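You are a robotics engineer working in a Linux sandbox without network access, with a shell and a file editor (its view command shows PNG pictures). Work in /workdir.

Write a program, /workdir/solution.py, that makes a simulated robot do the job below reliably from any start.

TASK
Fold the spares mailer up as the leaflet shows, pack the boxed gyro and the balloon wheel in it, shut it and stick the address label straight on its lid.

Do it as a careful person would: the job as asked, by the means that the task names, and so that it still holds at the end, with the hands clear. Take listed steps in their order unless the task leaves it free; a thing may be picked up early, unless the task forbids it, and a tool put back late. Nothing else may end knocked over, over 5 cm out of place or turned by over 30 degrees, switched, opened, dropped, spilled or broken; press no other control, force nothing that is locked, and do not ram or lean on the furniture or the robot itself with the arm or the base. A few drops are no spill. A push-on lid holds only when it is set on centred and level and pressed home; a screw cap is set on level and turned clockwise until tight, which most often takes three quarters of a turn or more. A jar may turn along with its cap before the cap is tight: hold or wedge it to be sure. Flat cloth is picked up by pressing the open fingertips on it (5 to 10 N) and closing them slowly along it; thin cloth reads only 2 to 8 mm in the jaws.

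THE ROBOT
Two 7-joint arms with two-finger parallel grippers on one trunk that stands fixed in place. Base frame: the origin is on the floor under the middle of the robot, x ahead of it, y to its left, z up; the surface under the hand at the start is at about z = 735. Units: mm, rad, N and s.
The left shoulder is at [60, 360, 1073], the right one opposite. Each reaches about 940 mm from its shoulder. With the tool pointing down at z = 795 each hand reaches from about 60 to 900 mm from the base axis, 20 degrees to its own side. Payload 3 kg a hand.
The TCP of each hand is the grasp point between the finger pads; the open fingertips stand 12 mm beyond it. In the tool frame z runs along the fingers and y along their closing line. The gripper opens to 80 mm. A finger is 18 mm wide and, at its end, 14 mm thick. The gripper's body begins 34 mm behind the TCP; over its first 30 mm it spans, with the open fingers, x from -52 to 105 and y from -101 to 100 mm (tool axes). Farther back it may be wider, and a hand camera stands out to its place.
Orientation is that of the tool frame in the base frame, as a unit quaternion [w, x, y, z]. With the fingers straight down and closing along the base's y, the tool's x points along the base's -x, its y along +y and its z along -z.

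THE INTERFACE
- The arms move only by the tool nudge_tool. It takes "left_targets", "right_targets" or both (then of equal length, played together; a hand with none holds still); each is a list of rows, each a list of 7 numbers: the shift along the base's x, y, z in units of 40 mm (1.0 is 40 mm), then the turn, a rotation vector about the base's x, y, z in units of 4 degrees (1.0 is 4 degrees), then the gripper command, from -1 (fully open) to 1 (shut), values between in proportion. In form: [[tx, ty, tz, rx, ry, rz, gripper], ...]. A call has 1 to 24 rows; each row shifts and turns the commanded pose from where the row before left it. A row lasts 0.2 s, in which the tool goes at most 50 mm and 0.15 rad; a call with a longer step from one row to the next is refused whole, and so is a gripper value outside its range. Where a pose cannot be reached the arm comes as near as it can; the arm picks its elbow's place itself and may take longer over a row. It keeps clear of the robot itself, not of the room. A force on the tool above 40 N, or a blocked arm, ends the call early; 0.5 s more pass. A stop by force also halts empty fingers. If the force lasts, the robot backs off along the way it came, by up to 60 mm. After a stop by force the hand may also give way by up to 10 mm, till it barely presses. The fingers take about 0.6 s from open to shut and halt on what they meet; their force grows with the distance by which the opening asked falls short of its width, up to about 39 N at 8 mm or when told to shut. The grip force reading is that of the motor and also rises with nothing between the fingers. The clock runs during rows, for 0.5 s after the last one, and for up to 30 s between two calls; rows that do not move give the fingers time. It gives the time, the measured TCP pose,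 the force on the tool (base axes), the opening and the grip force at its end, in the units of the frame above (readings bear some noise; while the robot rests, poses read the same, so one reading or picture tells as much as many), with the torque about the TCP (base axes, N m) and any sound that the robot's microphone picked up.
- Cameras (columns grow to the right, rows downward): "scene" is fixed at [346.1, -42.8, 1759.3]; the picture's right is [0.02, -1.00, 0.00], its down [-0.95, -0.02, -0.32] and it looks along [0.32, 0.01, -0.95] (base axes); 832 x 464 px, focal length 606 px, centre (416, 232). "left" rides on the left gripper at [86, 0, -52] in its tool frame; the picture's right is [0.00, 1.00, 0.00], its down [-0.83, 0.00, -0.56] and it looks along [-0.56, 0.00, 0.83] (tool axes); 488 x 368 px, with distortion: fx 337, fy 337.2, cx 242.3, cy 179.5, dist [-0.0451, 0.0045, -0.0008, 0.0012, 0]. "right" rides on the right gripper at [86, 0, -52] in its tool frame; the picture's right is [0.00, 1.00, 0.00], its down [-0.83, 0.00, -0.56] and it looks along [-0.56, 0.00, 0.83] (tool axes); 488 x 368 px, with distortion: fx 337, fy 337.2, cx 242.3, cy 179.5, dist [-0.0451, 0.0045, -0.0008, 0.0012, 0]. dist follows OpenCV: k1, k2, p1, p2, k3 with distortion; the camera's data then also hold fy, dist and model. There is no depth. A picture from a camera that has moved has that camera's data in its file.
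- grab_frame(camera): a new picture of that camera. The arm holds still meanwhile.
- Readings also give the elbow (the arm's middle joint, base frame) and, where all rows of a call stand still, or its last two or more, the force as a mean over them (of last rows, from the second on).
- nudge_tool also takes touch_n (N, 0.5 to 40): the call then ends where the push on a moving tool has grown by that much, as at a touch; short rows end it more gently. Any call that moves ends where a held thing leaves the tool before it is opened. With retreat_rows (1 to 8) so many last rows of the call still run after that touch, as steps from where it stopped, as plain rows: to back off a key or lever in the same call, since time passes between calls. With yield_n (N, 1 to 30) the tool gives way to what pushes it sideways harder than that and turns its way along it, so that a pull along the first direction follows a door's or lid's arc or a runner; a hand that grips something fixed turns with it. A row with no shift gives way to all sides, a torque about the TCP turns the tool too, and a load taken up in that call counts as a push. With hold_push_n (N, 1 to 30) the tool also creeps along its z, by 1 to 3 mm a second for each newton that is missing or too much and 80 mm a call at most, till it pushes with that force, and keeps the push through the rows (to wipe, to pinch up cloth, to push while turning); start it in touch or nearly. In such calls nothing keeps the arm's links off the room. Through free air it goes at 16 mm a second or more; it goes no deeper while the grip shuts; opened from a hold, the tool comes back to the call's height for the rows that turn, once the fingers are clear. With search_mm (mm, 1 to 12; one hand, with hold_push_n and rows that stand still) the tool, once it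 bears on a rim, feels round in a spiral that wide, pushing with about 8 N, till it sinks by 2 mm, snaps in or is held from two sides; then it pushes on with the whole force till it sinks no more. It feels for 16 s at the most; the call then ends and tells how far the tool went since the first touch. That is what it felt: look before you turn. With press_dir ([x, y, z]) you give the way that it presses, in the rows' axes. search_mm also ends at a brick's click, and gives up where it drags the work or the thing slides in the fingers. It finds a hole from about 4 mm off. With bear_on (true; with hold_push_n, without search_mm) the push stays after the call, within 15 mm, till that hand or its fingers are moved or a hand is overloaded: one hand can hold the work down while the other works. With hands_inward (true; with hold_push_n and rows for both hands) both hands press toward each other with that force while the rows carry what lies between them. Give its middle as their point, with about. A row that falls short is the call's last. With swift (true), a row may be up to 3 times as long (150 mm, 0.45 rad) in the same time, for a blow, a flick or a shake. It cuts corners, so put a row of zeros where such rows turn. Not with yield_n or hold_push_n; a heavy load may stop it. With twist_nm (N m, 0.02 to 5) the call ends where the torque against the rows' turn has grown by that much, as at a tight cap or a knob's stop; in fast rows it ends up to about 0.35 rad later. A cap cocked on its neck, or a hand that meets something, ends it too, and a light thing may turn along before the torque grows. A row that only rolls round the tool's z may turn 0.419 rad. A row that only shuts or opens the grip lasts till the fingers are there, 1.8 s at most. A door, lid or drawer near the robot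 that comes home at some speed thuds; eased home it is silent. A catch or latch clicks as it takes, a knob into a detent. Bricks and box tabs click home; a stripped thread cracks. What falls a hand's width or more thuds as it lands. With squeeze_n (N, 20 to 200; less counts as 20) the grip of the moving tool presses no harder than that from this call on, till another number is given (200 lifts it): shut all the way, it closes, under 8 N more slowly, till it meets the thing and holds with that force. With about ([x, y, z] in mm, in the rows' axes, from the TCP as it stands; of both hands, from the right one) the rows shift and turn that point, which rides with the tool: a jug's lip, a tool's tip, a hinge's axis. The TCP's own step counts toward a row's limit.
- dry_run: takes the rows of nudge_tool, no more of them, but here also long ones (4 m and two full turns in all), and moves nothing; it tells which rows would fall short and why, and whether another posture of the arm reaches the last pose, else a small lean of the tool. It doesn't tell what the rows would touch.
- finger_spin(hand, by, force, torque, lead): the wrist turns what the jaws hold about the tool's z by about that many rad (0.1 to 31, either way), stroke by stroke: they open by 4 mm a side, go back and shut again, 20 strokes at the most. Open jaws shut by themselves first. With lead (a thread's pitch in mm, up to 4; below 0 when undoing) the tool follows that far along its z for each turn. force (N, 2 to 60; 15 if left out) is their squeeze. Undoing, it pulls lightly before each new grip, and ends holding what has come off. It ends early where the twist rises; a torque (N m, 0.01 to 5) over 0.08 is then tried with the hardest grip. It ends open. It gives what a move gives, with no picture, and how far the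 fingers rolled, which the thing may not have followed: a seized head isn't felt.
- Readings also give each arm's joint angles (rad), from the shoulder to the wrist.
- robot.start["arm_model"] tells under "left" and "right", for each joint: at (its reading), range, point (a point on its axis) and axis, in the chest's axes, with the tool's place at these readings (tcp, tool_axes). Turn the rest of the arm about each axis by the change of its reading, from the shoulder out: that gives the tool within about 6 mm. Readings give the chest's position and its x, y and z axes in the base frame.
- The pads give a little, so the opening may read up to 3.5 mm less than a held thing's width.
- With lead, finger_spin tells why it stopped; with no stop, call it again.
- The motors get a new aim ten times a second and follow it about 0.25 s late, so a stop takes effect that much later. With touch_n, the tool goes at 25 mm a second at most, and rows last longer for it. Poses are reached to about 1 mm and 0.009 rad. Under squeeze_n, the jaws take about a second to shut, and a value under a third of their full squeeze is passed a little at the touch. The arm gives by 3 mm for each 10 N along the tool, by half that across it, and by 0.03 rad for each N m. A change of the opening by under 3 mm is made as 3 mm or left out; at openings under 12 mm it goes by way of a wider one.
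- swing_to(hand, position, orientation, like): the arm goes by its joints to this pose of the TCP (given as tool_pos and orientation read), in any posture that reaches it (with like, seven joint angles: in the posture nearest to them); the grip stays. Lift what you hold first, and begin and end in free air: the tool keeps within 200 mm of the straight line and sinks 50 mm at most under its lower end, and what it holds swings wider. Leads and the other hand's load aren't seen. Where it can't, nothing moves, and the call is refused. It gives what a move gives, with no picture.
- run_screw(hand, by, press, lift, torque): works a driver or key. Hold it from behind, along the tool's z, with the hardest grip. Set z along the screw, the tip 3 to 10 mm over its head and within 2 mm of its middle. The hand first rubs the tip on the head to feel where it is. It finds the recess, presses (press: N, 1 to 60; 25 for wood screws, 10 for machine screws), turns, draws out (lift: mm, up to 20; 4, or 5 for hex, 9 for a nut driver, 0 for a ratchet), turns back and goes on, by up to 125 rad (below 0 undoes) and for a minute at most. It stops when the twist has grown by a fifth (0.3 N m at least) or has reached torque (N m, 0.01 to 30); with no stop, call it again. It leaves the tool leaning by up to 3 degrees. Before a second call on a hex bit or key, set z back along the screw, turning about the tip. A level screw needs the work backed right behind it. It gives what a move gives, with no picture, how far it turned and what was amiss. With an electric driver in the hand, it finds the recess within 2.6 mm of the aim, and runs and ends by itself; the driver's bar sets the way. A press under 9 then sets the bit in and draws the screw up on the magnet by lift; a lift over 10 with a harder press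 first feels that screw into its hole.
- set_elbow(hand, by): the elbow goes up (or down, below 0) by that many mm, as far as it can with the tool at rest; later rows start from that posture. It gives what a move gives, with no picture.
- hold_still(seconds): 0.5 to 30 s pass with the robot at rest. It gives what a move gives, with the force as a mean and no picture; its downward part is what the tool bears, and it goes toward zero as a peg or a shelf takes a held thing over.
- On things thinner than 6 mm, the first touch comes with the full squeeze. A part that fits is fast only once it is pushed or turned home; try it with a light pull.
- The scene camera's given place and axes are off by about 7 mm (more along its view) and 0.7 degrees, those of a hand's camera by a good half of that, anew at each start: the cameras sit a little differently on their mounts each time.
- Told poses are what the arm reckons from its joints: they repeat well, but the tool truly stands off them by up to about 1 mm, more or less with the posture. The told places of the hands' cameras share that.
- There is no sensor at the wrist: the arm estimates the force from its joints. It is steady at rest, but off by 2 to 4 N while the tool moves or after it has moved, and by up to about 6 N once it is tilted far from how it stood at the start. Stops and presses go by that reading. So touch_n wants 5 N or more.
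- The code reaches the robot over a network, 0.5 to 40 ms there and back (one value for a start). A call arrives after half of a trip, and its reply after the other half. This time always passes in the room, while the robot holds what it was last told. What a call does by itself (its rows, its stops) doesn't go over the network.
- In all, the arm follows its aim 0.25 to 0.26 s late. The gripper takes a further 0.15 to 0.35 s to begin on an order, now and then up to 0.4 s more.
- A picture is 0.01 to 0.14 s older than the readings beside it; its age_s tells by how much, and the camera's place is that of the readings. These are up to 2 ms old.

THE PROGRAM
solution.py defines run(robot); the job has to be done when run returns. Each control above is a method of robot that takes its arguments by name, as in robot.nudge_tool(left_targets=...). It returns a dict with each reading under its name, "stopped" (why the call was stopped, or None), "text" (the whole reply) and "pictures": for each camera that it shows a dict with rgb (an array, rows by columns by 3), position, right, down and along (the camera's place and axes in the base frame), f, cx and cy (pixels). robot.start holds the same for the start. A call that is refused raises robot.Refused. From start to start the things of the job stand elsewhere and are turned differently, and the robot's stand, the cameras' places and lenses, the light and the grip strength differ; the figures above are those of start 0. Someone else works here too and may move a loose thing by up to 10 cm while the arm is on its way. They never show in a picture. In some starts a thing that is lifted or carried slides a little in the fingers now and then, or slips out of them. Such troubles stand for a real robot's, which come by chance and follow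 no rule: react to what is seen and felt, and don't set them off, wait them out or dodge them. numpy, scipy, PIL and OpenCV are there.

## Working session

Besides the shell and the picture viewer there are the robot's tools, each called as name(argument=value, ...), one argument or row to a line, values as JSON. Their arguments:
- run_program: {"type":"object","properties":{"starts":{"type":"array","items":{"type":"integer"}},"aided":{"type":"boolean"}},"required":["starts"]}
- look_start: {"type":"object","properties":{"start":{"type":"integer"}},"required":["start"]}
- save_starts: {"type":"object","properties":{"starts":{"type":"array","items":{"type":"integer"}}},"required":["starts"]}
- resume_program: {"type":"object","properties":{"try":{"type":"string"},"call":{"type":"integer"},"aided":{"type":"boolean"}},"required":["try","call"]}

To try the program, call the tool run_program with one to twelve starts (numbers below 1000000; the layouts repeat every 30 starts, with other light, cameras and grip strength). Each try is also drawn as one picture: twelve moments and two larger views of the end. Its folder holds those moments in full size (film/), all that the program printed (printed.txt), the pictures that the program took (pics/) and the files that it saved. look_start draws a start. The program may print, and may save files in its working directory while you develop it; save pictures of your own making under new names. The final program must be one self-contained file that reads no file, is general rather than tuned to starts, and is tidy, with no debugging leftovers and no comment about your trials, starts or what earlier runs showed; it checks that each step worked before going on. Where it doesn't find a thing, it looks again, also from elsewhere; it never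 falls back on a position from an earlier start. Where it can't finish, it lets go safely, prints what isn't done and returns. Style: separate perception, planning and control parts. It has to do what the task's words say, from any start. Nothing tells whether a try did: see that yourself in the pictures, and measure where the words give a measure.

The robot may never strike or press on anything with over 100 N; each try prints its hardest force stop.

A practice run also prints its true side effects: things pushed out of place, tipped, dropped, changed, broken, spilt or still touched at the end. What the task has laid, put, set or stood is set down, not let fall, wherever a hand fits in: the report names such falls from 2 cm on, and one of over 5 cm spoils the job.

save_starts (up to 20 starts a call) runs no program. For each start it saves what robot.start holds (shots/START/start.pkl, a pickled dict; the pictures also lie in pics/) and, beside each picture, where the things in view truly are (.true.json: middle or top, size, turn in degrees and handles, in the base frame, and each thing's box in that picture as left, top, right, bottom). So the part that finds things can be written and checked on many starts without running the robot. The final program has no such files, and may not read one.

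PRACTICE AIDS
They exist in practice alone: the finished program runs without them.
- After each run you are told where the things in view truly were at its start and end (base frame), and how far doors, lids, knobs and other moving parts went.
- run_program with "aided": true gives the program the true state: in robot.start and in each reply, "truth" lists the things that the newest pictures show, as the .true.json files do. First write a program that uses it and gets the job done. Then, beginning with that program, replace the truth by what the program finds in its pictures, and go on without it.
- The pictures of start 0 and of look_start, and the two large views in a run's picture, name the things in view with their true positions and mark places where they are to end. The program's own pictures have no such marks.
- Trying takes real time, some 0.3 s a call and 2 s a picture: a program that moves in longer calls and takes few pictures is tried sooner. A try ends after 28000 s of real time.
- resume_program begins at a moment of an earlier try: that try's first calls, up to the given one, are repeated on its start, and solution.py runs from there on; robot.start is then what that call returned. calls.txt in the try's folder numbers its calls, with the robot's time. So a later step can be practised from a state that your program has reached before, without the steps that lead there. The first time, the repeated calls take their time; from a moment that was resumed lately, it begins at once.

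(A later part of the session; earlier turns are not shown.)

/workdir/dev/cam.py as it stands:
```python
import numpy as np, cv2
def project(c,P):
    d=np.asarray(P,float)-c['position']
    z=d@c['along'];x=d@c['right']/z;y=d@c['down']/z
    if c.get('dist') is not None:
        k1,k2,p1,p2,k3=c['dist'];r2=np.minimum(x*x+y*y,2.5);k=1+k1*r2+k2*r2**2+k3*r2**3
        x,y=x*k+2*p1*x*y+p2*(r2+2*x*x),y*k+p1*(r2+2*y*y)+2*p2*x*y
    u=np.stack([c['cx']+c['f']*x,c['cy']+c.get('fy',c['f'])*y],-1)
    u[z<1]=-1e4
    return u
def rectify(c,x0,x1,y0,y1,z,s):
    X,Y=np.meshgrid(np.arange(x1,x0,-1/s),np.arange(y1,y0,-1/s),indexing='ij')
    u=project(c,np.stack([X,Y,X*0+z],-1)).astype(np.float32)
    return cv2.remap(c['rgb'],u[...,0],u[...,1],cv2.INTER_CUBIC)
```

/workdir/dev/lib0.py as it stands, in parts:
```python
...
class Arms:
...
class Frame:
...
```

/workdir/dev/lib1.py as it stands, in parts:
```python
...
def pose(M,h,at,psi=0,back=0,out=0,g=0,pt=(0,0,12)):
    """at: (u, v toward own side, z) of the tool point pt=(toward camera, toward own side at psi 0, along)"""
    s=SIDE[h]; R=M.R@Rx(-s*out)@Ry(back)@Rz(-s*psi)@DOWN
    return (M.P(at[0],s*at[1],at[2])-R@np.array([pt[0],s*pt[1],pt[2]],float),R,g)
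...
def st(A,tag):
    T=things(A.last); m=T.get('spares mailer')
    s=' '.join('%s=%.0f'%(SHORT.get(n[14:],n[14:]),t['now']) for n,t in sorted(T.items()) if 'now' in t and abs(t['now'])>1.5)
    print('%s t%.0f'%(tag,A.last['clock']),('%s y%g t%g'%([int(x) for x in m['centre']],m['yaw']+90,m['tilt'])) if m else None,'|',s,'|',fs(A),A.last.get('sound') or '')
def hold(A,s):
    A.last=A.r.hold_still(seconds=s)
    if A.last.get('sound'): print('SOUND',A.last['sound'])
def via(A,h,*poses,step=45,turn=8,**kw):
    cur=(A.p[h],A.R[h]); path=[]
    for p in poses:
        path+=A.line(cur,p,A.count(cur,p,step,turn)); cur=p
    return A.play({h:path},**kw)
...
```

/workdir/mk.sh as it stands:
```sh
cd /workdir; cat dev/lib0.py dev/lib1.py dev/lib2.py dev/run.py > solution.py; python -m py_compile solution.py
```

resume_program(
  try="runs/045_start0",
  call=84,
  aided=true,
)

```text
start 0: the program ran to its end; ended at 275 s after 42 calls; force stops 0; side effects: pc box front is still touched; picture: runs/046_start0/film.png
truly, at the start (base frame, mm): spares mailer middle [619.0, -6.0, 748.0], turned -90.0 degrees; boxed gyro middle [763.0, 316.0, 755.0], turned 56.0 degrees; spares mailer inside top [623.0, -6.0, 750.0], turned -90.0 degrees; balloon wheel middle [590.0, 272.0, 755.0], turned -167.0 degrees; address label middle [707.0, -350.0, 822.0], turned -90.0 degrees; spares mailer right front ear middle [535.0, -126.0, 748.0], turned to -0.0 degrees (shut 90.0, open 0.0); spares mailer right wall top middle [620.0, -166.0, 748.0], turned to -0.0 degrees (shut 90.0, open 0.0); spares mailer right outer wall middle [620.0, -134.0, 748.0], turned to 0.0 degrees (shut 90.0, open 0.0); spares mailer right inner wall middle [620.0, -198.0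, 748.0], turned to -0.0 degrees (shut 90.0, open 0.0); spares mailer right back ear middle [704.0, -125.0, 748.0], turned to 0.0 degrees (shut 90.0, open 0.0); spares mailer front wall middle [533.0, -7.0, 748.0], turned to 0.0 degrees (shut 90.0, open 0.0); spares mailer back wall middle [704.0, -5.0, 748.0], turned to -0.0 degrees (shut 90.0, open 0.0); spares mailer left inner wall middle [617.0, 186.0, 748.0], turned to -0.0 degrees (shut 90.0, open 0.0); black project board middle [702.0, -5.0, 741.0], turned -90.0 degrees; spares mailer left front ear middle [533.0, 113.0, 748.0], turned to -0.0 degrees (shut 90.0, open 0.0); spares mailer left wall top middle [617.0, 154.0, 748.0], turned to -0.0 degrees (shut 90.0, open 0.0)
truly, at the end (base frame, mm): spares mailer middle [594.0, -22.0, 749.0], turned -94.0 degrees; boxed gyro middle [763.0, 316.0, 755.0], turned 56.0 degrees; spares mailer inside top [598.0, -22.0, 750.0], turned -94.0 degrees; balloon wheel middle [591.0, 272.0, 755.0], turned -167.0 degrees; address label middle [707.0, -350.0, 822.0], turned -90.0 degrees; spares mailer left inner wall middle [602.0, 83.0, 806.0], turned to 73.2 degrees (shut 90.0, open 0.0); spares mailer left wall top middle [604.0, 112.0, 798.0], turned to 45.0 degrees (shut 90.0, open 0.0); spares mailer left front ear middle [570.0, 76.0, 776.0], turned to 89.4 degrees (shut 90.0, open 0.0); spares mailer left outer wall middle [603.0, 94.0, 771.0], turned to 51.7 degrees (shut 90.0, open 0.0); spares mailer right wall top middle [586.0, -117.0, 807.0], turned to 89.4 degrees (shut 90.0, open 0.0); spares mailer right outer wall middle [586.0, -120.0, 778.0], turned to 89.5 degrees (shut 90.0, open 0.0); spares mailer front wall middle [538.0, -17.0, 777.0], turned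 to 91.0 degrees (shut 90.0, open 0.0); spares mailer left lid wing middle [678.0, 80.0, 858.0], turned to 0.0 degrees (shut 90.0, open 0.0); spares mailer back wall middle [649.0, -26.0, 778.0], turned to 91.3 degrees (shut 90.0, open 0.0); spares mailer lid middle [669.0, -27.0, 858.0], turned to -23.2 degrees (shut 90.0, open 0.0); spares mailer right lid wing middle [661.0, -135.0, 858.0], turned to 1.1 degrees (shut 90.0, open 0.0)
truly, parts that move: spares mailer right front ear turns from 90 (shut) to 0 (open) degrees: -0 at the start, -0 to 91.4 on the way, 89.5 at the end; spares mailer right wall top turns from 90 (shut) to 0 (open) degrees: -0 at the start, -0 to 98.6 on the way, 89.4 at the end; spares mailer right outer wall turns from 90 (shut) to 0 (open) degrees: 0 at the start, 0 to 90.4 on the way, 89.5 at the end; spares mailer right inner wall turns from 90 (shut) to 0 (open) degrees: -0 at the start, -0 to 108.9 on the way, 89.9 at the end; spares mailer right back ear turns from 90 (shut) to 0 (open) degrees: 0 at the start, 0 to 0 on the way, 0 at the end; spares mailer front wall turns from 90 (shut) to 0 (open) degrees: 0 at the start, 0 to 91.3 on the way, 91 at the end; spares mailer back wall turns from 90 (shut) to 0 (open) degrees: -0 at the start, -0 to 91.3 on the way, 91.3 at the end; spares mailer left inner wall turns from 90 (shut) to 0 (open) degrees: -0 at the start, -0 to 134.5 on the way, 73.2 at the end
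 e[1, -1, 1] r F[0, -5, 11] e[2, -2, 4] 
dwell t235 [595, -24, 748] y-5 t0 | B=90 F=91 LBe=93 LFe=165 RFe=90 Ri=90 Ro=90 Rt=90 | l F[0, 0, -1] e[1, -1, 0] r F[0, -4, 11] e[1, -2, 4] 
fe free t237 [595, -23, 748] y-5 t0 | B=90 F=91 LBe=93 LFe=97 RFe=90 Ri=90 Ro=90 Rt=90 | l F[0, -1, 1] e[1, -1, 0] r F[0, -4, 11] e[1, -1, 4] 
   elbows [([242.0, 219.9, 1306.1], [0.785, 0.536, -0.37, 2.251, 0.461, 0.281, -0.031]), ([331.1, -418.1, 1245.9], [-0.456, 0.848, 0.946, 2.117, -1.026, 0.78, -0.318])]
nudged t242 [594, -23, 748] y-5 t0 | B=91 F=91 LBe=94 LFe=97 RFe=90 Ri=90 Ro=90 Rt=89 | l F[-1, 0, 2] e[0, -2, 0] r F[1, -3, 11] e[1, -1, 4] 
off t244 [594, -23, 748] y-5 t0 | F=91 LBe=93 LFe=97 lid=-23 RFe=90 Ri=90 Ro=90 Rt=89 | l F[0, 0, 0] e[0, -1, 0] r F[0, -3, 11] e[1, -1, 4] 
w52 t253 [594, -24, 748] y-5 t0 | F=91 LBe=93 LFe=97 Li=47 Lo=12 Lt=18 RFe=90 Ri=90 Ro=90 Rt=89 | l F[0, 3, 1] e[2, -1, 1] r F[0, -6, 11] e[1, -2, 3] 
w90 t259 [594, -23, 748] y-5 t0 | F=91 LBe=93 LFe=97 Li=33 Lo=74 Lt=12 RFe=90 Ri=90 Ro=90 Rt=89 | l F[0, 2, 0] e[1, -2, 0] r F[0, -5, 11] e[1, -2, 4] 
   elbows [([262.0, 280.1, 1316.9], [0.393, 0.473, -0.042, 2.086, 0.815, 0.611, -0.407]), ([331.1, -418.2, 1246.2], [-0.456, 0.846, 0.946, 2.119, -1.023, 0.78, -0.319])]
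r180 t262 [594, -23, 748] y-5 t0 | F=91 LBe=93 LFe=97 Li=78 Lo=90 Lt=20 RFe=90 Ri=90 Ro=90 Rt=89 | l F[0, 0, 3] e[1, -1, 0] r F[1, -3, 10] e[1, -1, 4] 
r240 t263 [594, -24, 748] y-5 t0 | B=91 F=91 LBe=93 LFe=93 Li=133 Lo=90 Lt=16 RFe=90 Ri=90 Ro=90 Rt=89 | l F[0, 2, 4] e[1, -1, 0] r F[0, -7, 10] e[1, -2, 3] 
pinch 8.6 t268 [594, -22, 749] y-5 t0 | F=91 LBe=90 LFe=90 Li=122 Lo=90 Lt=57 RFe=90 Ri=90 Ro=90 Rt=89 | l F[0, 1, 0] e[1, 0, 0] r F[1, -1, 10] e[2, 0, 4] 
press t270 [594, -22, 748] y-5 t0 | F=91 LBe=90 LFe=90 Li=121 Lo=90 Lt=58 RFe=90 Ri=90 Ro=90 Rt=89 | l F[-7, 4, 20] e[1, 0, 8] r F[2, -1, 9] e[2, -1, 4] 
open t272 [594, -22, 748] y-5 t0 | F=91 LBe=90 LFe=90 Li=117 Lo=89 Lt=47 RFe=90 Ri=90 Ro=90 Rt=89 | l F[0, -1, 1] e[1, 0, 9] r F[1, -1, 10] e[2, -1, 4] 
home t274 [594, -22, 748] y-5 t0 | B=91 F=91 LBe=90 LFe=90 Li=76 Lo=89 Lt=89 RFe=90 Ri=90 Ro=90 Rt=89 | l F[-12, 2, 29] e[2, -3, 13] r F[2, 0, 8] e[2, -1, 4] 
up t275 [594, -22, 749] y-4 t0 | F=91 LBe=89 LFe=89 Li=73 Lo=52 Lt=45 RFe=90 Ri=90 Ro=90 Rt=89 | l F[1, 0, 1] e[1, -1, -1] r F[0, 1, 10] e[1, 0, 4] 
   elbows [([237.1, 197.9, 1294.0], [0.871, 0.585, -0.387, 1.969, 0.346, 0.648, 0.194]), ([331.0, -417.1, 1246.0], [-0.452, 0.846, 0.944, 2.117, -1.025, 0.78, -0.319])]
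```

```bash
cd /workdir && head -22 runs/046_start0/printed.txt; tail -45 runs/046_start0/calls.txt | tr '\n' ';'; grep -h "r180\|r240\|w90" runs/04[01]_start0/printed.txt; ls runs/046_start0/pics
```

```text
elbow right [225.0, -402.0, 1352.0] [-0.684, 0.38, 1.063, 2.203, -0.466, 0.803, 0.747] 186.9 None
take f t192 [593, 1, 749] y-4 t0 | B=88 F=90 LBe=-32 RFe=90 Ri=90 Ro=90 Rt=90 | l F[2, 0, 2] e[0, 0, 0] r F[-3, 0, 0] e[0, -1, 0] 
   elbows [([293.1, 316.0, 1297.9], [0.035, 0.574, 0.45, 2.154, -0.508, 0.517, -0.763]), ([335.9, -404.1, 1241.0], [-0.4, 0.864, 0.941, 2.079, -1.019, 0.794, -0.304])]
elbow left [236.1, 411.1, 1342.9] [-0.658, 0.415, 0.963, 2.19, -0.496, 0.775, -1.005] 197.7 None
moved t200 [593, -21, 748] y-4 t0 | B=88 F=91 lid=-23 RFe=90 Ri=90 Ro=90 Rt=90 | l F[0, 0, 1] e[0, 0, 0] r F[-4, -2, 12] e[1, 0, 3] 
be1 in t202 [593, -21, 749] y-4 t0 | F=91 LBe=-32 RFe=90 Ri=90 Ro=90 Rt=90 | l F[2, 0, 1] e[1, 1, 0] r F[-1, 2, 10] e[1, 0, 3] 
be1 t204 [592, -21, 749] y-4 t0 | F=91 LBe=50 RFe=90 Ri=90 Ro=90 Rt=90 | l F[1, 0, 1] e[1, 1, 1] r F[0, 0, 10] e[1, 0, 3] 
be in t209 [593, -21, 749] y-4 t0 | B=89 F=91 LBe=18 RFe=90 Ri=90 Ro=90 Rt=90 | l F[1, 1, 2] e[0, 0, 1] r F[0, -1, 11] e[1, 0, 3] 
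be100 t211 [593, -21, 748] y-4 t0 | F=91 LBe=104 RFe=90 Ri=90 Ro=90 Rt=90 | l F[1, 2, 3] e[0, 0, 0] r F[1, -1, 10] e[1, 0, 3] 
be t213 [594, -22, 749] y-5 t0 | F=91 LBe=158 RFe=90 Ri=90 Ro=90 Rt=90 | l F[0, 1, 1] e[0, -1, 0] r F[0, 0, 9] e[1, 0, 3] 
dwell t220 [594, -22, 748] y-5 t0 | F=91 LBe=158 RFe=90 Ri=90 Ro=90 Rt=90 | l F[0, 1, 1] e[0, -1, 0] r F[-1, -3, 12] e[1, 0, 3] 
be free t222 [594, -22, 748] y-5 t0 | B=90 F=91 LBe=93 RFe=90 Ri=90 Ro=90 Rt=90 | l F[1, 0, 1] e[1, -1, 0] r F[0, 0, 9] e[1, 0, 3] 
fe t229 [595, -24, 748] y-6 t0 | B=90 F=91 LBe=93 LFe=166 RFe=90 Ri=90 Ro=90 Rt=90 | l F[0, 0, -1] e[1, -1, 1] r F[0, -5, 11] e[2, -2, 4] 
dwell t235 [595, -24, 748] y-5 t0 | B=90 F=91 LBe=93 LFe=165 RFe=90 Ri=90 Ro=90 Rt=90 | l F[0, 0, -1] e[1, -1, 0] r F[0, -4, 11] e[1, -2, 4] 
fe free t237 [595, -23, 748] y-5 t0 | B=90 F=91 LBe=93 LFe=97 RFe=90 Ri=90 Ro=90 Rt=90 | l F[0, -1, 1] e[1, -1, 0] r F[0, -4, 11] e[1, -1, 4] 
   elbows [([242.0, 219.9, 1306.1], [0.785, 0.536, -0.37, 2.251, 0.461, 0.281, -0.031]), ([331.1, -418.1, 1245.9], [-0.456, 0.848, 0.946, 2.117, -1.026, 0.78, -0.318])]
nudged t242 [594, -23, 748] y-5 t0 | B=91 F=91 LBe=94 LFe=97 RFe=90 Ri=90 Ro=90 Rt=89 | l F[-1, 0, 2] e[0, -2, 0] r F[1, -3, 11] e[1, -1, 4] 
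off t244 [594, -23, 748] y-5 t0 | F=91 LBe=93 LFe=97 lid=-23 RFe=90 Ri=90 Ro=90 Rt=89 | l F[0, 0, 0] e[0, -1, 0] r F[0, -3, 11] e[1, -1, 4] 
w52 t253 [594, -24, 748] y-5 t0 | F=91 LBe=93 LFe=97 Li=47 Lo=12 Lt=18 RFe=90 Ri=90 Ro=90 Rt=89 | l F[0, 3, 1] e[2, -1, 1] r F[0, -6, 11] e[1, -2, 3] 
w90 t259 [594, -23, 748] y-5 t0 | F=91 LBe=93 LFe=97 Li=33 Lo=74 Lt=12 RFe=90 Ri=90 Ro=90 Rt=89 | l F[0, 2, 0] e[1, -2, 0] r F[0, -5, 11] e[1, -2, 4] 
   elbows [([262.0, 280.1, 1316.9], [0.393, 0.473, -0.042, 2.086, 0.815, 0.611, -0.407]), ([331.1, -418.2, 1246.2], [-0.456, 0.846, 0.946, 2.119, -1.023, 0.78, -0.319])]
r180 t262 [594, -23, 748] y-5 t0 | F=91 LBe=93 LFe=97 Li=78 Lo=90 Lt=20 RFe=90 Ri=90 Ro=90 Rt=89 | l F[0, 0, 3] e[1, -1, 0] r F[1, -3, 10] e[1, -1, 4] 
82 176.8 s nudge_tool;83 178.9 s nudge_tool;84 180.3 s nudge_tool;85 182.2 s nudge_tool;86 186.9 s swing_to;87 191.1 s nudge_tool;88 192.2 s nudge_tool;89 193.4 s nudge_tool;90 195.2 s nudge_tool;91 196.6 s nudge_tool;92 197.7 s swing_to;93 198.9 s nudge_tool;94 200.0 s nudge_tool;95 202.1 s nudge_tool;96 204.4 s nudge_tool;97 208.7 s nudge_tool;98 210.7 s nudge_tool;99 213.2 s nudge_tool;100 219.7 s hold_still;101 221.8 s nudge_tool;102 222.8 s nudge_tool;103 224.0 s nudge_tool;104 225.6 s nudge_tool;105 228.7 s nudge_tool;106 235.2 s hold_still;107 237.3 s nudge_tool;108 238.8 s nudge_tool;109 242.2 s nudge_tool;110 243.3 s nudge_tool;111 244.0 s nudge_tool;112 245.7 s nudge_tool;113 248.3 s nudge_tool;114 252.6 s nudge_tool;115 255.7 s nudge_tool;116 258.8 s nudge_tool;117 261.7 s nudge_tool;118 263.4 s nudge_tool;119 265.0 s nudge_tool;120 266.6 s nudge_tool;121 268.1 s hold_still;122 269.8 s nudge_tool;123 271.8 s nudge_tool;124 273.9 s nudge_tool;125 275.3 s nudge_tool;126 275.4 s grab_frame;w90 t164 [593, 1, 749]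 y-4 t0 | F=89 LBe=-33 RBe=95 RFe=92 Ri=25 Ro=74 Rt=17 | l F[0, 2, 11] e[0, 0, 0] r F[0, -2, 1] e[0, 0, 0] 
r180 t167 [592, 0, 749] y-4 t0 | B=89 F=89 RBe=95 RFe=92 Ri=39 Ro=90 Rt=56 | l F[-1, 1, 12] e[0, 0, 0] r F[0, -1, 3] e[0, 0, 0] 
r240 t169 [593, 0, 749] y-4 t0 | B=89 F=89 RBe=93 RFe=91 Ri=48 Ro=90 Rt=99 | l F[0, -1, 0] e[0, 0, 0] r F[1, 1, 2] e[0, 0, 0] 
165_left.json
165_left.png
```

View /workdir/runs/046_start0/film.png

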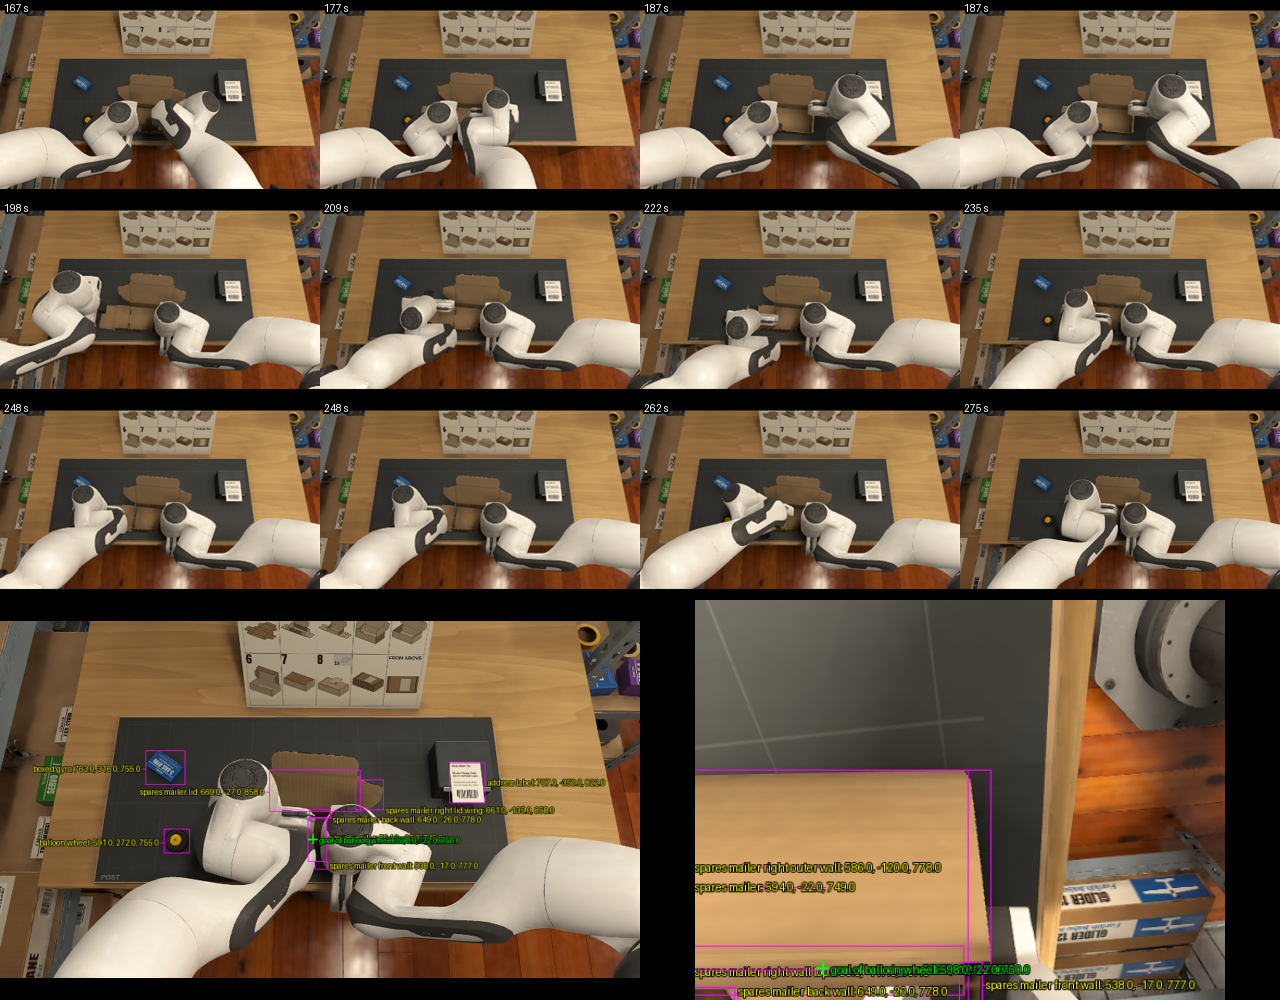

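```bash
cd /workdir
cat > dev/run.py <<'EOF'
def run(robot):
    A=Arms(robot); M=Frame((593,-22),-4)
    N='right'; h='left'; A.g[N]=0; A.g[h]=0
    W=lambda z,g,v=94.5:pose(M,h,(0,v,z),0,0,0,g)
    try:
        via(A,h,W(22,13)); st(A,'slack %.1f'%A.last[h+'_gripper_width'])
        for z in (15,11,8,5):
            via(A,h,W(z,13),step=1.7); st(A,'z%d'%z)
        via(A,h,W(5,0)); st(A,'pinch %.1f'%A.last[h+'_gripper_width'])
        via(A,h,W(5,13)); st(A,'slack %.1f'%A.last[h+'_gripper_width'])
        via(A,h,W(2,13),step=1.7); st(A,'z2')
        via(A,h,W(2,30)); st(A,'open')
        via(A,h,W(25,30),W(70,60)); st(A,'up')
        robot.grab_frame(camera=h)
    except RuntimeError as e: st(A,'ERR')
EOF
sh mk.sh
```

```text
(no output)
```

resume_program(
  try="runs/046_start0",
  call=121,
  aided=true,
)

```text
start 0: the program ran to its end; ended at 280 s after 11 calls; force stops 0; side effects: pc box front is still touched; picture: runs/047_start0/film.png
truly, at the start (base frame, mm): spares mailer middle [619.0, -6.0, 748.0], turned -90.0 degrees; boxed gyro middle [763.0, 316.0, 755.0], turned 56.0 degrees; spares mailer inside top [623.0, -6.0, 750.0], turned -90.0 degrees; balloon wheel middle [590.0, 272.0, 755.0], turned -167.0 degrees; address label middle [707.0, -350.0, 822.0], turned -90.0 degrees; spares mailer right front ear middle [535.0, -126.0, 748.0], turned to -0.0 degrees (shut 90.0, open 0.0); spares mailer right wall top middle [620.0, -166.0, 748.0], turned to -0.0 degrees (shut 90.0, open 0.0); spares mailer right outer wall middle [620.0, -134.0, 748.0], turned to 0.0 degrees (shut 90.0, open 0.0); spares mailer right inner wall middle [620.0, -198.0, 748.0], turned to -0.0 degrees (shut 90.0, open 0.0); spares mailer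 right back ear middle [704.0, -125.0, 748.0], turned to 0.0 degrees (shut 90.0, open 0.0); spares mailer front wall middle [533.0, -7.0, 748.0], turned to 0.0 degrees (shut 90.0, open 0.0); spares mailer back wall middle [704.0, -5.0, 748.0], turned to -0.0 degrees (shut 90.0, open 0.0); spares mailer left inner wall middle [617.0, 186.0, 748.0], turned to -0.0 degrees (shut 90.0, open 0.0); black project board middle [702.0, -5.0, 741.0], turned -90.0 degrees; spares mailer left front ear middle [533.0, 113.0, 748.0], turned to -0.0 degrees (shut 90.0, open 0.0); spares mailer left wall top middle [617.0, 154.0, 748.0], turned to -0.0 degrees (shut 90.0, open 0.0)
truly, at the end (base frame, mm): spares mailer middle [594.0, -22.0, 749.0], turned -94.0 degrees; boxed gyro middle [763.0, 316.0, 755.0], turned 56.0 degrees; spares mailer inside top [598.0, -22.0, 750.0], turned -94.0 degrees; balloon wheel middle [591.0, 272.0, 755.0], turned -167.0 degrees; address label middle [707.0, -350.0, 822.0], turned -90.0 degrees; spares mailer left inner wall middle [602.0, 86.0, 811.0], turned to 73.3 degrees (shut 90.0, open 0.0); spares mailer left wall top middle [604.0, 112.0, 798.0], turned to 34.8 degrees (shut 90.0, open 0.0); spares mailer left front ear middle [570.0, 76.0, 776.0], turned to 89.4 degrees (shut 90.0, open 0.0); spares mailer right wall top middle [586.0, -117.0, 807.0], turned to 89.4 degrees (shut 90.0, open 0.0); spares mailer left outer wall middle [603.0, 94.0, 772.0], turned to 51.8 degrees (shut 90.0, open 0.0); spares mailer right outer wall middle [586.0, -120.0, 778.0], turned to 89.5 degrees (shut 90.0, open 0.0); spares mailer front wall middle [538.0, -17.0, 777.0], turned to 91.2 degrees (shut 90.0, open 0.0); spares mailer left lid wing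 middle [678.0, 80.0, 858.0], turned to 0.0 degrees (shut 90.0, open 0.0); spares mailer back wall middle [649.0, -26.0, 778.0], turned to 91.2 degrees (shut 90.0, open 0.0); spares mailer lid middle [669.0, -28.0, 858.0], turned to -23.2 degrees (shut 90.0, open 0.0); spares mailer right lid wing middle [661.0, -136.0, 858.0], turned to 1.1 degrees (shut 90.0, open 0.0)
truly, parts that move: spares mailer right front ear turns from 90 (shut) to 0 (open) degrees: -0 at the start, -0 to 89.5 on the way, 89.5 at the end; spares mailer right wall top turns from 90 (shut) to 0 (open) degrees: -0 at the start, -0 to 89.6 on the way, 89.4 at the end; spares mailer right outer wall turns from 90 (shut) to 0 (open) degrees: 0 at the start, 0 to 89.5 on the way, 89.5 at the end; spares mailer right inner wall turns from 90 (shut) to 0 (open) degrees: -0 at the start, -0 to 89.9 on the way, 89.9 at the end; spares mailer right back ear turns from 90 (shut) to 0 (open) degrees: 0 at the start, 0 to 0 on the way, 0 at the end; spares mailer front wall turns from 90 (shut) to 0 (open) degrees: 0 at the start, 0 to 91.3 on the way, 91.2 at the end; spares mailer back wall turns from 90 (shut) to 0 (open) degrees: -0 at the start, -0 to 91.3 on the way, 91.2 at the end; spares mailer left inner wall turns from 90 (shut) to 0 (open) degrees: -0 at the start, -0 to 135.9 on the way, 73.3 at the end
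slack 13.7 t268 [594, -22, 748] y-5 t0 | B=91 F=91 LBe=90 LFe=90 Li=125 Lo=90 Lt=47 RFe=90 Ri=90 Ro=90 Rt=89 | l F[0, 4, 1] e[0, -1, 1] r F[-1, -2, 9] e[0, -1, 0] 
z15 t270 [594, -22, 748] y-5 t0 | B=91 F=91 LBe=90 LFe=90 Li=124 Lo=90 Lt=49 RFe=90 Ri=90 Ro=90 Rt=89 | l F[0, 3, 8] e[1, -1, 3] r F[0, -2, 9] e[0, -1, 0] 
z11 t271 [594, -22, 748] y-5 t0 | B=91 F=91 LBe=90 LFe=90 Li=123 Lo=90 Lt=50 RFe=90 Ri=90 Ro=90 Rt=89 | l F[-3, 5, 14] e[1, -1, 7] r F[0, -2, 9] e[0, -1, 0] 
z8 t272 [594, -22, 748] y-5 t0 | B=91 F=91 LBe=90 LFe=90 Li=120 Lo=90 Lt=53 RFe=90 Ri=90 Ro=90 Rt=89 | l F[-5, 4, 20] e[1, -1, 9] r F[0, -2, 8] e[0, -1, 0] 
z5 t273 [594, -22, 748] y-5 t0 | B=91 F=91 LBe=90 LFe=90 Li=114 Lo=90 Lt=60 RFe=90 Ri=90 Ro=90 Rt=89 | l F[-8, 6, 26] e[1, -1, 12] r F[1, -2, 8] e[0, -1, 0] 
pinch 9.0 t274 [594, -23, 748] y-5 t0 | B=91 F=91 LBe=90 LFe=90 Li=116 Lo=90 Lt=64 RFe=90 Ri=90 Ro=90 Rt=89 | l F[-5, 9, 24] e[2, 0, 12] r F[0, -2, 8] e[0, -1, 0] 
slack 13.3 t275 [594, -23, 748] y-5 t0 | B=91 F=91 LBe=92 LFe=92 Li=106 Lo=90 Lt=69 RFe=90 Ri=90 Ro=90 Rt=89 | l F[-4, 6, 22] e[2, -1, 11] r F[0, -2, 9] e[0, -1, 0] 
z2 t276 [594, -23, 748] y-5 t0 | B=91 F=91 LBe=92 LFe=92 Li=106 Lo=90 Lt=69 RFe=90 Ri=90 Ro=90 Rt=89 | l F[-6, 7, 27] e[2, -1, 14] r F[0, -2, 8] e[0, -1, 0] 
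open t278 [594, -23, 748] y-5 t0 | B=91 F=91 LBe=90 LFe=90 Li=107 Lo=89 Lt=56 RFe=90 Ri=90 Ro=90 Rt=89 | l F[0, -1, 2] e[3, -2, 16] r F[-1, -3, 9] e[0, -1, 0] 
up t280 [594, -22, 749] y-4 t0 | F=91 LBe=89 LFe=89 Li=73 Lo=52 Lt=35 RFe=90 Ri=90 Ro=90 Rt=89 | l F[0, -1, 0] e[0, -2, 0] r F[0, -1, 10] e[0, 0, 0]
```

```bash
cd /workdir && cat > dev/run.py <<'EOF'
def run(robot):
    A=Arms(robot); M=Frame((593,-22),-4)
    N='right'; h='left'; A.g[N]=0; A.g[h]=30
    W=lambda z,g,v=94.5:pose(M,h,(0,v,z),0,0,0,g)
    A.p[h],A.R[h],_=W(1,30)
    Z=lambda t:st(A,'%s w%.1f z%.1f'%(t,A.last[h+'_gripper_width'],A.last[h+'_tool_pos'][2]-12-748.5))
    try:
        hold(A,3); Z('dwell')
        via(A,h,W(1,0),squeeze_n=20); Z('pinch'); hold(A,1); Z('hold')
        via(A,h,W(1,10.5)); Z('10.5'); hold(A,1); Z('hold')
        via(A,h,W(1,0)); Z('pinch');
        via(A,h,W(1,30)); Z('open')
        via(A,h,W(25,30),W(70,60)); st(A,'up')
        robot.grab_frame(camera=h)
    except RuntimeError as e: st(A,'ERR')
EOF
sh mk.sh
```

```text
(no output)
```

resume_program(
  try="runs/046_start0",
  call=124,
  aided=true,
)

```text
start 0: the program ran to its end; ended at 288 s after 9 calls; force stops 0; side effects: pc box front is still touched; picture: runs/048_start0/film.png
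truly, at the start (base frame, mm): spares mailer middle [619.0, -6.0, 748.0], turned -90.0 degrees; boxed gyro middle [763.0, 316.0, 755.0], turned 56.0 degrees; spares mailer inside top [623.0, -6.0, 750.0], turned -90.0 degrees; balloon wheel middle [590.0, 272.0, 755.0], turned -167.0 degrees; address label middle [707.0, -350.0, 822.0], turned -90.0 degrees; spares mailer right front ear middle [535.0, -126.0, 748.0], turned to -0.0 degrees (shut 90.0, open 0.0); spares mailer right wall top middle [620.0, -166.0, 748.0], turned to -0.0 degrees (shut 90.0, open 0.0); spares mailer right outer wall middle [620.0, -134.0, 748.0], turned to 0.0 degrees (shut 90.0, open 0.0); spares mailer right inner wall middle [620.0, -198.0, 748.0], turned to -0.0 degrees (shut 90.0, open 0.0); spares mailer right back ear middle [704.0, -125.0, 748.0], turned to 0.0 degrees (shut 90.0, open 0.0); spares mailer front wall middle [533.0, -7.0, 748.0], turned to 0.0 degrees (shut 90.0, open 0.0); spares mailer back wall middle [704.0, -5.0, 748.0], turned to -0.0 degrees (shut 90.0, open 0.0); spares mailer left inner wall middle [617.0, 186.0, 748.0], turned to -0.0 degrees (shut 90.0, open 0.0); black project board middle [702.0, -5.0, 741.0], turned -90.0 degrees; spares mailer left front ear middle [533.0, 113.0, 748.0], turned to -0.0 degrees (shut 90.0, open 0.0); spares mailer left wall top middle [617.0, 154.0, 748.0], turned to -0.0 degrees (shut 90.0, open 0.0)
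truly, at the end (base frame, mm): spares mailer middle [594.0, -22.0, 748.0], turned -95.0 degrees; boxed gyro middle [763.0, 316.0, 755.0], turned 56.0 degrees; spares mailer inside top [598.0, -22.0, 750.0], turned -95.0 degrees; balloon wheel middle [591.0, 272.0, 755.0], turned -167.0 degrees; address label middle [707.0, -350.0, 822.0], turned -90.0 degrees; spares mailer left inner wall middle [602.0, 83.0, 806.0], turned to 71.7 degrees (shut 90.0, open 0.0); spares mailer left wall top middle [605.0, 112.0, 798.0], turned to 46.7 degrees (shut 90.0, open 0.0); spares mailer left front ear middle [571.0, 76.0, 776.0], turned to 89.4 degrees (shut 90.0, open 0.0); spares mailer left outer wall middle [603.0, 94.0, 771.0], turned to 51.7 degrees (shut 90.0, open 0.0); spares mailer right wall top middle [586.0, -117.0, 807.0], turned to 89.4 degrees (shut 90.0, open 0.0); spares mailer right outer wall middle [586.0, -120.0, 778.0], turned to 89.5 degrees (shut 90.0, open 0.0); spares mailer front wall middle [538.0, -17.0, 777.0], turned to 91.0 degrees (shut 90.0, open 0.0); spares mailer left lid wing middle [679.0, 80.0, 858.0], turned to 0.0 degrees (shut 90.0, open 0.0); spares mailer back wall middle [650.0, -26.0, 778.0], turned to 91.2 degrees (shut 90.0, open 0.0); spares mailer lid middle [670.0, -28.0, 857.0], turned to -23.2 degrees (shut 90.0, open 0.0); spares mailer right lid wing middle [661.0, -136.0, 858.0], turned to 1.1 degrees (shut 90.0, open 0.0)
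truly, parts that move: spares mailer right front ear turns from 90 (shut) to 0 (open) degrees: -0 at the start, -0 to -0 on the way, -0 at the end; spares mailer right wall top turns from 90 (shut) to 0 (open) degrees: -0 at the start, -0 to 89.4 on the way, 89.4 at the end; spares mailer right outer wall turns from 90 (shut) to 0 (open) degrees: 0 at the start, 0 to 89.5 on the way, 89.5 at the end; spares mailer right inner wall turns from 90 (shut) to 0 (open) degrees: -0 at the start, -0 to -0 on the way, -0 at the end; spares mailer right back ear turns from 90 (shut) to 0 (open) degrees: 0 at the start, 0 to 0 on the way, 0 at the end; spares mailer front wall turns from 90 (shut) to 0 (open) degrees: 0 at the start, 0 to 91.3 on the way, 91 at the end; spares mailer back wall turns from 90 (shut) to 0 (open) degrees: -0 at the start, -0 to 91.3 on the way, 91.2 at the end; spares mailer left inner wall turns from 90 (shut) to 0 (open) degrees: -0 at the start, -0 to 122.3 on the way, 71.7 at the end
dwell w29.5 z13.7 t276 [594, -22, 748] y-5 t0 | B=91 F=91 LFe=90 Li=75 Lo=89 Lt=89 lid=-23 Ro=90 Rt=89 | l F[-11, 3, 28] e[2, -2, 13] r F[1, -1, 8] e[0, 0, 0] 
pinch w21.2 z14.3 t278 [594, -22, 748] y-5 t0 | B=91 F=91 LFe=91 Li=81 Lo=90 Lt=84 lid=-23 Ro=90 Rt=89 | l F[-7, -3, 27] e[2, -5, 13] r F[2, 1, 6] e[0, 0, 0] 
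hold w21.2 z14.3 t279 [594, -22, 748] y-5 t0 | B=91 F=91 LFe=91 Li=81 Lo=90 Lt=84 lid=-23 Ro=90 Rt=89 | l F[-5, -4, 28] e[2, -5, 13] r F[0, -1, 8] e[0, 0, 0] 
10.5 w10.4 z16.2 t282 [595, -23, 748] y-5 t0 | B=91 F=91 LFe=90 Li=109 Lo=90 Lt=69 lid=-23 Ro=90 Rt=89 | l F[-1, 2, 0] e[3, 0, 15] r F[-1, -2, 9] e[0, 0, 0] 
hold w10.4 z16.2 t284 [595, -23, 748] y-5 t0 | B=91 F=91 LFe=90 Li=109 Lo=90 Lt=69 lid=-23 Ro=90 Rt=89 | l F[-1, 2, 0] e[3, 0, 15] r F[-1, -2, 10] e[0, 0, 0] 
pinch w9.0 z16.2 t285 [595, -23, 748] y-5 t0 | B=91 F=91 LFe=90 Li=110 Lo=90 Lt=70 lid=-23 Ro=90 Rt=89 | l F[-1, 2, 1] e[3, 1, 15] r F[-1, -2, 10] e[0, 0, 0] 
open w30.2 z16.4 t286 [595, -23, 748] y-5 t0 | B=91 F=91 LFe=90 Li=99 Lo=89 Lt=66 lid=-23 Ro=90 Rt=89 | l F[0, -1, 2] e[3, -1, 15] r F[-1, -3, 9] e[0, 0, 0] 
up t288 [594, -22, 749] y-5 t0 | B=91 F=91 LFe=89 Li=72 Lo=52 Lt=47 lid=-23 Ro=90 Rt=89 | l F[1, -2, 1] e[1, 0, 0] r F[0, 0, 8] e[0, 0, 0]
```

```bash
cd /workdir && grep -h "w\|z" runs/042_start0/printed.txt | grep "Rt=" | cut -c1-190; sed -n 1,8p runs/043_start0/printed.txt | cut -c1-200; cat runs/043_start0/solution.py | sed -n '/^def run/,$p'; cd dev; python - <<'EOF'
import pickle,numpy as np
P=pickle.load(open('../runs/007_start0/pics.pkl','rb'))
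print(type(P),len(P))
for k,p in (P.items() if isinstance(P,dict) else enumerate(P)):
    if isinstance(p,dict): print(k,list(p.keys())[:12], np.round(p.get('position',0)))
    else: print(k,[type(x) for x in p])
EOF
```

```text
low t171 [593, 0, 748] y-4 t0 | B=89 F=89 RBe=90 RFe=89 Ri=62 Ro=89 Rt=98 | l F[0, -2, 1] e[0, 0, 0] r F[-3, 3, 8] e[0, 2, 3] 
z14 t180 [593, 0, 749] y-4 t0 | B=88 F=89 RBe=90 RFe=90 Ri=105 Ro=90 Rt=70 | l F[1, -3, 1] e[0, -1, 0] r F[-1, 3, 5] e[1, 1, 2] 
z10 t181 [593, 0, 748] y-4 t0 | B=88 F=89 RBe=90 RFe=90 Ri=105 Ro=90 Rt=70 | l F[1, -3, 1] e[0, -1, 0] r F[-3, 2, 14] e[1, 1, 5] 
z7 t182 [593, 0, 748] y-4 t0 | B=88 F=89 RBe=90 RFe=90 Ri=105 Ro=90 Rt=70 | l F[2, -3, 1] e[0, -1, 0] r F[-5, 0, 21] e[1, 1, 8] 
z4 t183 [593, 0, 748] y-4 t0 | B=88 F=89 RBe=90 RFe=90 Ri=104 Ro=90 Rt=71 | l F[1, -3, 1] e[0, -1, 0] r F[-8, -2, 27] e[1, 1, 11] 
z14 t192 [593, 0, 749] y-4 t0 | B=88 F=89 RFe=90 Ri=102 Ro=90 Rt=77 | l F[1, 1, 2] e[0, 0, 0] r F[-1, 0, 1] e[0, 0, 1] 
z10 t193 [593, 1, 748] y-4 t0 | B=88 F=89 RFe=90 Ri=98 Ro=90 Rt=81 | l F[2, -1, 1] e[0, 0, 0] r F[-3, -1, 8] e[0, 1, 4] 
z7 t194 [593, 0, 748] y-4 t0 | B=88 F=89 RFe=90 Ri=95 Ro=90 Rt=86 | l F[2, -1, 1] e[0, 0, 0] r F[-6, -2, 14] e[1, 2, 6] 
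z4 t195 [593, 1, 748] y-4 t0 | B=88 F=89 RFe=90 Ri=91 Ro=90 Rt=89 | l F[3, -1, 1] e[0, 0, 0] r F[-8, -3, 20] e[1, 2, 9] 
z2 t196 [593, 1, 748] y-4 t0 | B=88 F=89 RFe=90 Ri=91 Ro=90 Rt=90 | l F[3, -1, 1] e[0, 0, 0] r F[-10, -4, 24] e[1, 2, 11] 
z0 t197 [593, 1, 748] y-4 t0 | B=88 F=89 RFe=90 Ri=90 Ro=90 Rt=90 | l F[3, -1, 1] e[0, 0, 0] r F[-8, -2, 28] e[1, 2, 13] 
held t200 [593, 1, 748] y-4 t0 | B=88 F=89 LBe=-33 RFe=90 Ri=90 Ro=90 Rt=90 | l F[3, -1, 1] e[0, 0, 0] r F[-7, -2, 28] e[1, 2, 13] 
05, 0.036, 0.999, 0.001]
def run(robot):
    A=Arms(robot); M=mframe(robot.start) if 'spares mailer' in things(robot.start) else None
    h='right'; A.g['left']=0
    W=lambda z,g,v=94.5:pose(M,h,(0,v,z),0,0,0,g)
    try:
        via(A,h,W(22,30))
        for z in (14,10,7,4,2,0):
            via(A,h,W(z,30),step=1.5); st(A,'z%d'%z)
            if A.last[h+'_wrist_force'][2]>32: break
        hold(A,3); st(A,'held'); print(A.last['text'][-400:])
        via(A,h,W(30,30),W(90,80)); st(A,'up'); snap(A,h)
    except RuntimeError as e: st(A,'ERR')
<class 'list'> 7
0 [<class 'dict'>, <class 'tuple'>]
1 [<class 'dict'>, <class 'tuple'>]
2 [<class 'dict'>, <class 'tuple'>]
3 [<class 'dict'>, <class 'tuple'>]
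4 [<class 'dict'>, <class 'tuple'>]
5 [<class 'dict'>, <class 'tuple'>]
6 [<class 'dict'>, <class 'tuple'>]
```

```bash
cd /workdir/dev; cat ../runs/042_start0/printed.txt | cut -c1-160; sed -n '/^def run/,$p' ../runs/042_start0/solution.py; python - <<'EOF'
import pickle,numpy as np,cv2
from cam import *
P=pickle.load(open('../runs/007_start0/pics.pkl','rb'))
ims=[]
for k,(c,t) in enumerate(P):
    print(k,np.round(c['position']),np.round(c['along'],2))
    c={kk:(np.array(v) if kk in('position','right','down','along') else v) for kk,v in c.items()}
    ims.append(rectify(c,550,690,60,240,750,3))
cv2.imwrite('../tmp/a.png',np.vstack([np.hstack(ims[:2]),np.hstack(ims[2:4])])[...,::-1])
EOF
```

```text
low t171 [593, 0, 748] y-4 t0 | B=89 F=89 RBe=90 RFe=89 Ri=62 Ro=89 Rt=98 | l F[0, -2, 1] e[0, 0, 0] r F[-3, 3, 8] e[0, 2, 3] 
   w 22.3 10.0
pinch t175 [594, 1, 749] y-4 t0 | B=88 F=89 RBe=90 RFe=90 Ri=110 Ro=90 Rt=70 | l F[0, 2, 1] e[0, 0, 0] r F[-1, -4, 9] e[1, 0, 4] 
   w 9.0 39.6
lift t177 [594, 1, 749] y-4 t0 | B=88 F=89 RBe=90 RFe=90 Ri=110 Ro=90 Rt=70 | l F[0, 0, 1] e[0, 0, 0] r F[-1, -1, 2] e[0, 0, 1] 
   w 9.0 38.8
ease t179 [593, 0, 749] y-4 t0 | B=88 F=89 RBe=90 RFe=90 Ri=105 Ro=90 Rt=70 | l F[0, -3, 2] e[0, -1, 0] r F[-2, 2, 0] e[0, 1, 0] 
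   w 13.3 0.7
z14 t180 [593, 0, 749] y-4 t0 | B=88 F=89 RBe=90 RFe=90 Ri=105 Ro=90 Rt=70 | l F[1, -3, 1] e[0, -1, 0] r F[-1, 3, 5] e[1, 1, 2] 
z10 t181 [593, 0, 748] y-4 t0 | B=88 F=89 RBe=90 RFe=90 Ri=105 Ro=90 Rt=70 | l F[1, -3, 1] e[0, -1, 0] r F[-3, 2, 14] e[1, 1, 5] 
z7 t182 [593, 0, 748] y-4 t0 | B=88 F=89 RBe=90 RFe=90 Ri=105 Ro=90 Rt=70 | l F[2, -3, 1] e[0, -1, 0] r F[-5, 0, 21] e[1, 1, 8] 
z4 t183 [593, 0, 748] y-4 t0 | B=88 F=89 RBe=90 RFe=90 Ri=104 Ro=90 Rt=71 | l F[1, -3, 1] e[0, -1, 0] r F[-8, -2, 27] e[1, 1, 11] 
shut t185 [593, 0, 749] y-4 t0 | B=88 F=89 RBe=90 RFe=90 Ri=107 Ro=90 Rt=70 | l F[2, -3, 1] e[0, -1, 1] r F[-9, -1, 29] e[1, 1, 11] 
   w 10.8 39.0
open t188 [593, 0, 749] y-4 t0 | B=88 F=89 RBe=90 RFe=90 Ri=105 Ro=90 Rt=74 | l F[0, -1, 2] e[0, 0, 0] r F[0, 0, 1] e[1, 0, 12] 
up t189 [593, 0, 749] y-4 t0 | F=89 lid=-23 RBe=90 RFe=90 Ri=104 Ro=90 Rt=75 | l F[0, 0, 1] e[0, 0, 0] r F[0, 0, 0] e[0, 0, -1] 
def run(robot):
    A=Arms(robot); M=mframe(robot.start)
    h='right'; A.g['left']=0
    W=lambda z,g,v=94.5:pose(M,h,(0,v,z),0,0,0,g)
    w=lambda:print('   w',A.last[h+'_gripper_width'],A.last[h+'_finger_force'])
    try:
        via(A,h,W(19,20,91),step=2); st(A,'low'); w()
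        via(A,h,W(19,0,93)); hold(A,2); st(A,'pinch'); w()
        via(A,h,W(22,0,94.5),step=1.5); hold(A,1); st(A,'lift'); w()
        via(A,h,W(20,13)); st(A,'ease'); w()
        for z in (14,10,7,4):
            via(A,h,W(z,13),step=1.5); st(A,'z%d'%z)
            if A.last[h+'_wrist_force'][2]>27 or A.last.get('sound'): break
        via(A,h,W(z,0)); hold(A,1); st(A,'shut'); w()
        via(A,h,W(z,30)); st(A,'open')
        via(A,h,W(30,80),W(90,80)); st(A,'up'); snap(A,h)
    except RuntimeError as e: st(A,'ERR')
0 [520. -71. 999.] [ 0.  1. -0.]
1 [520. -71. 999.] [ 0.  1. -0.]
2 [520. -71. 999.] [ 0.  1. -0.]
3 [520. -71. 999.] [ 0.  1. -0.]
4 [520. -71. 999.] [ 0.  1. -0.]
5 [520. -71. 999.] [ 0.  1. -0.]
6 [520. -71. 999.] [ 0.  1. -0.]
```

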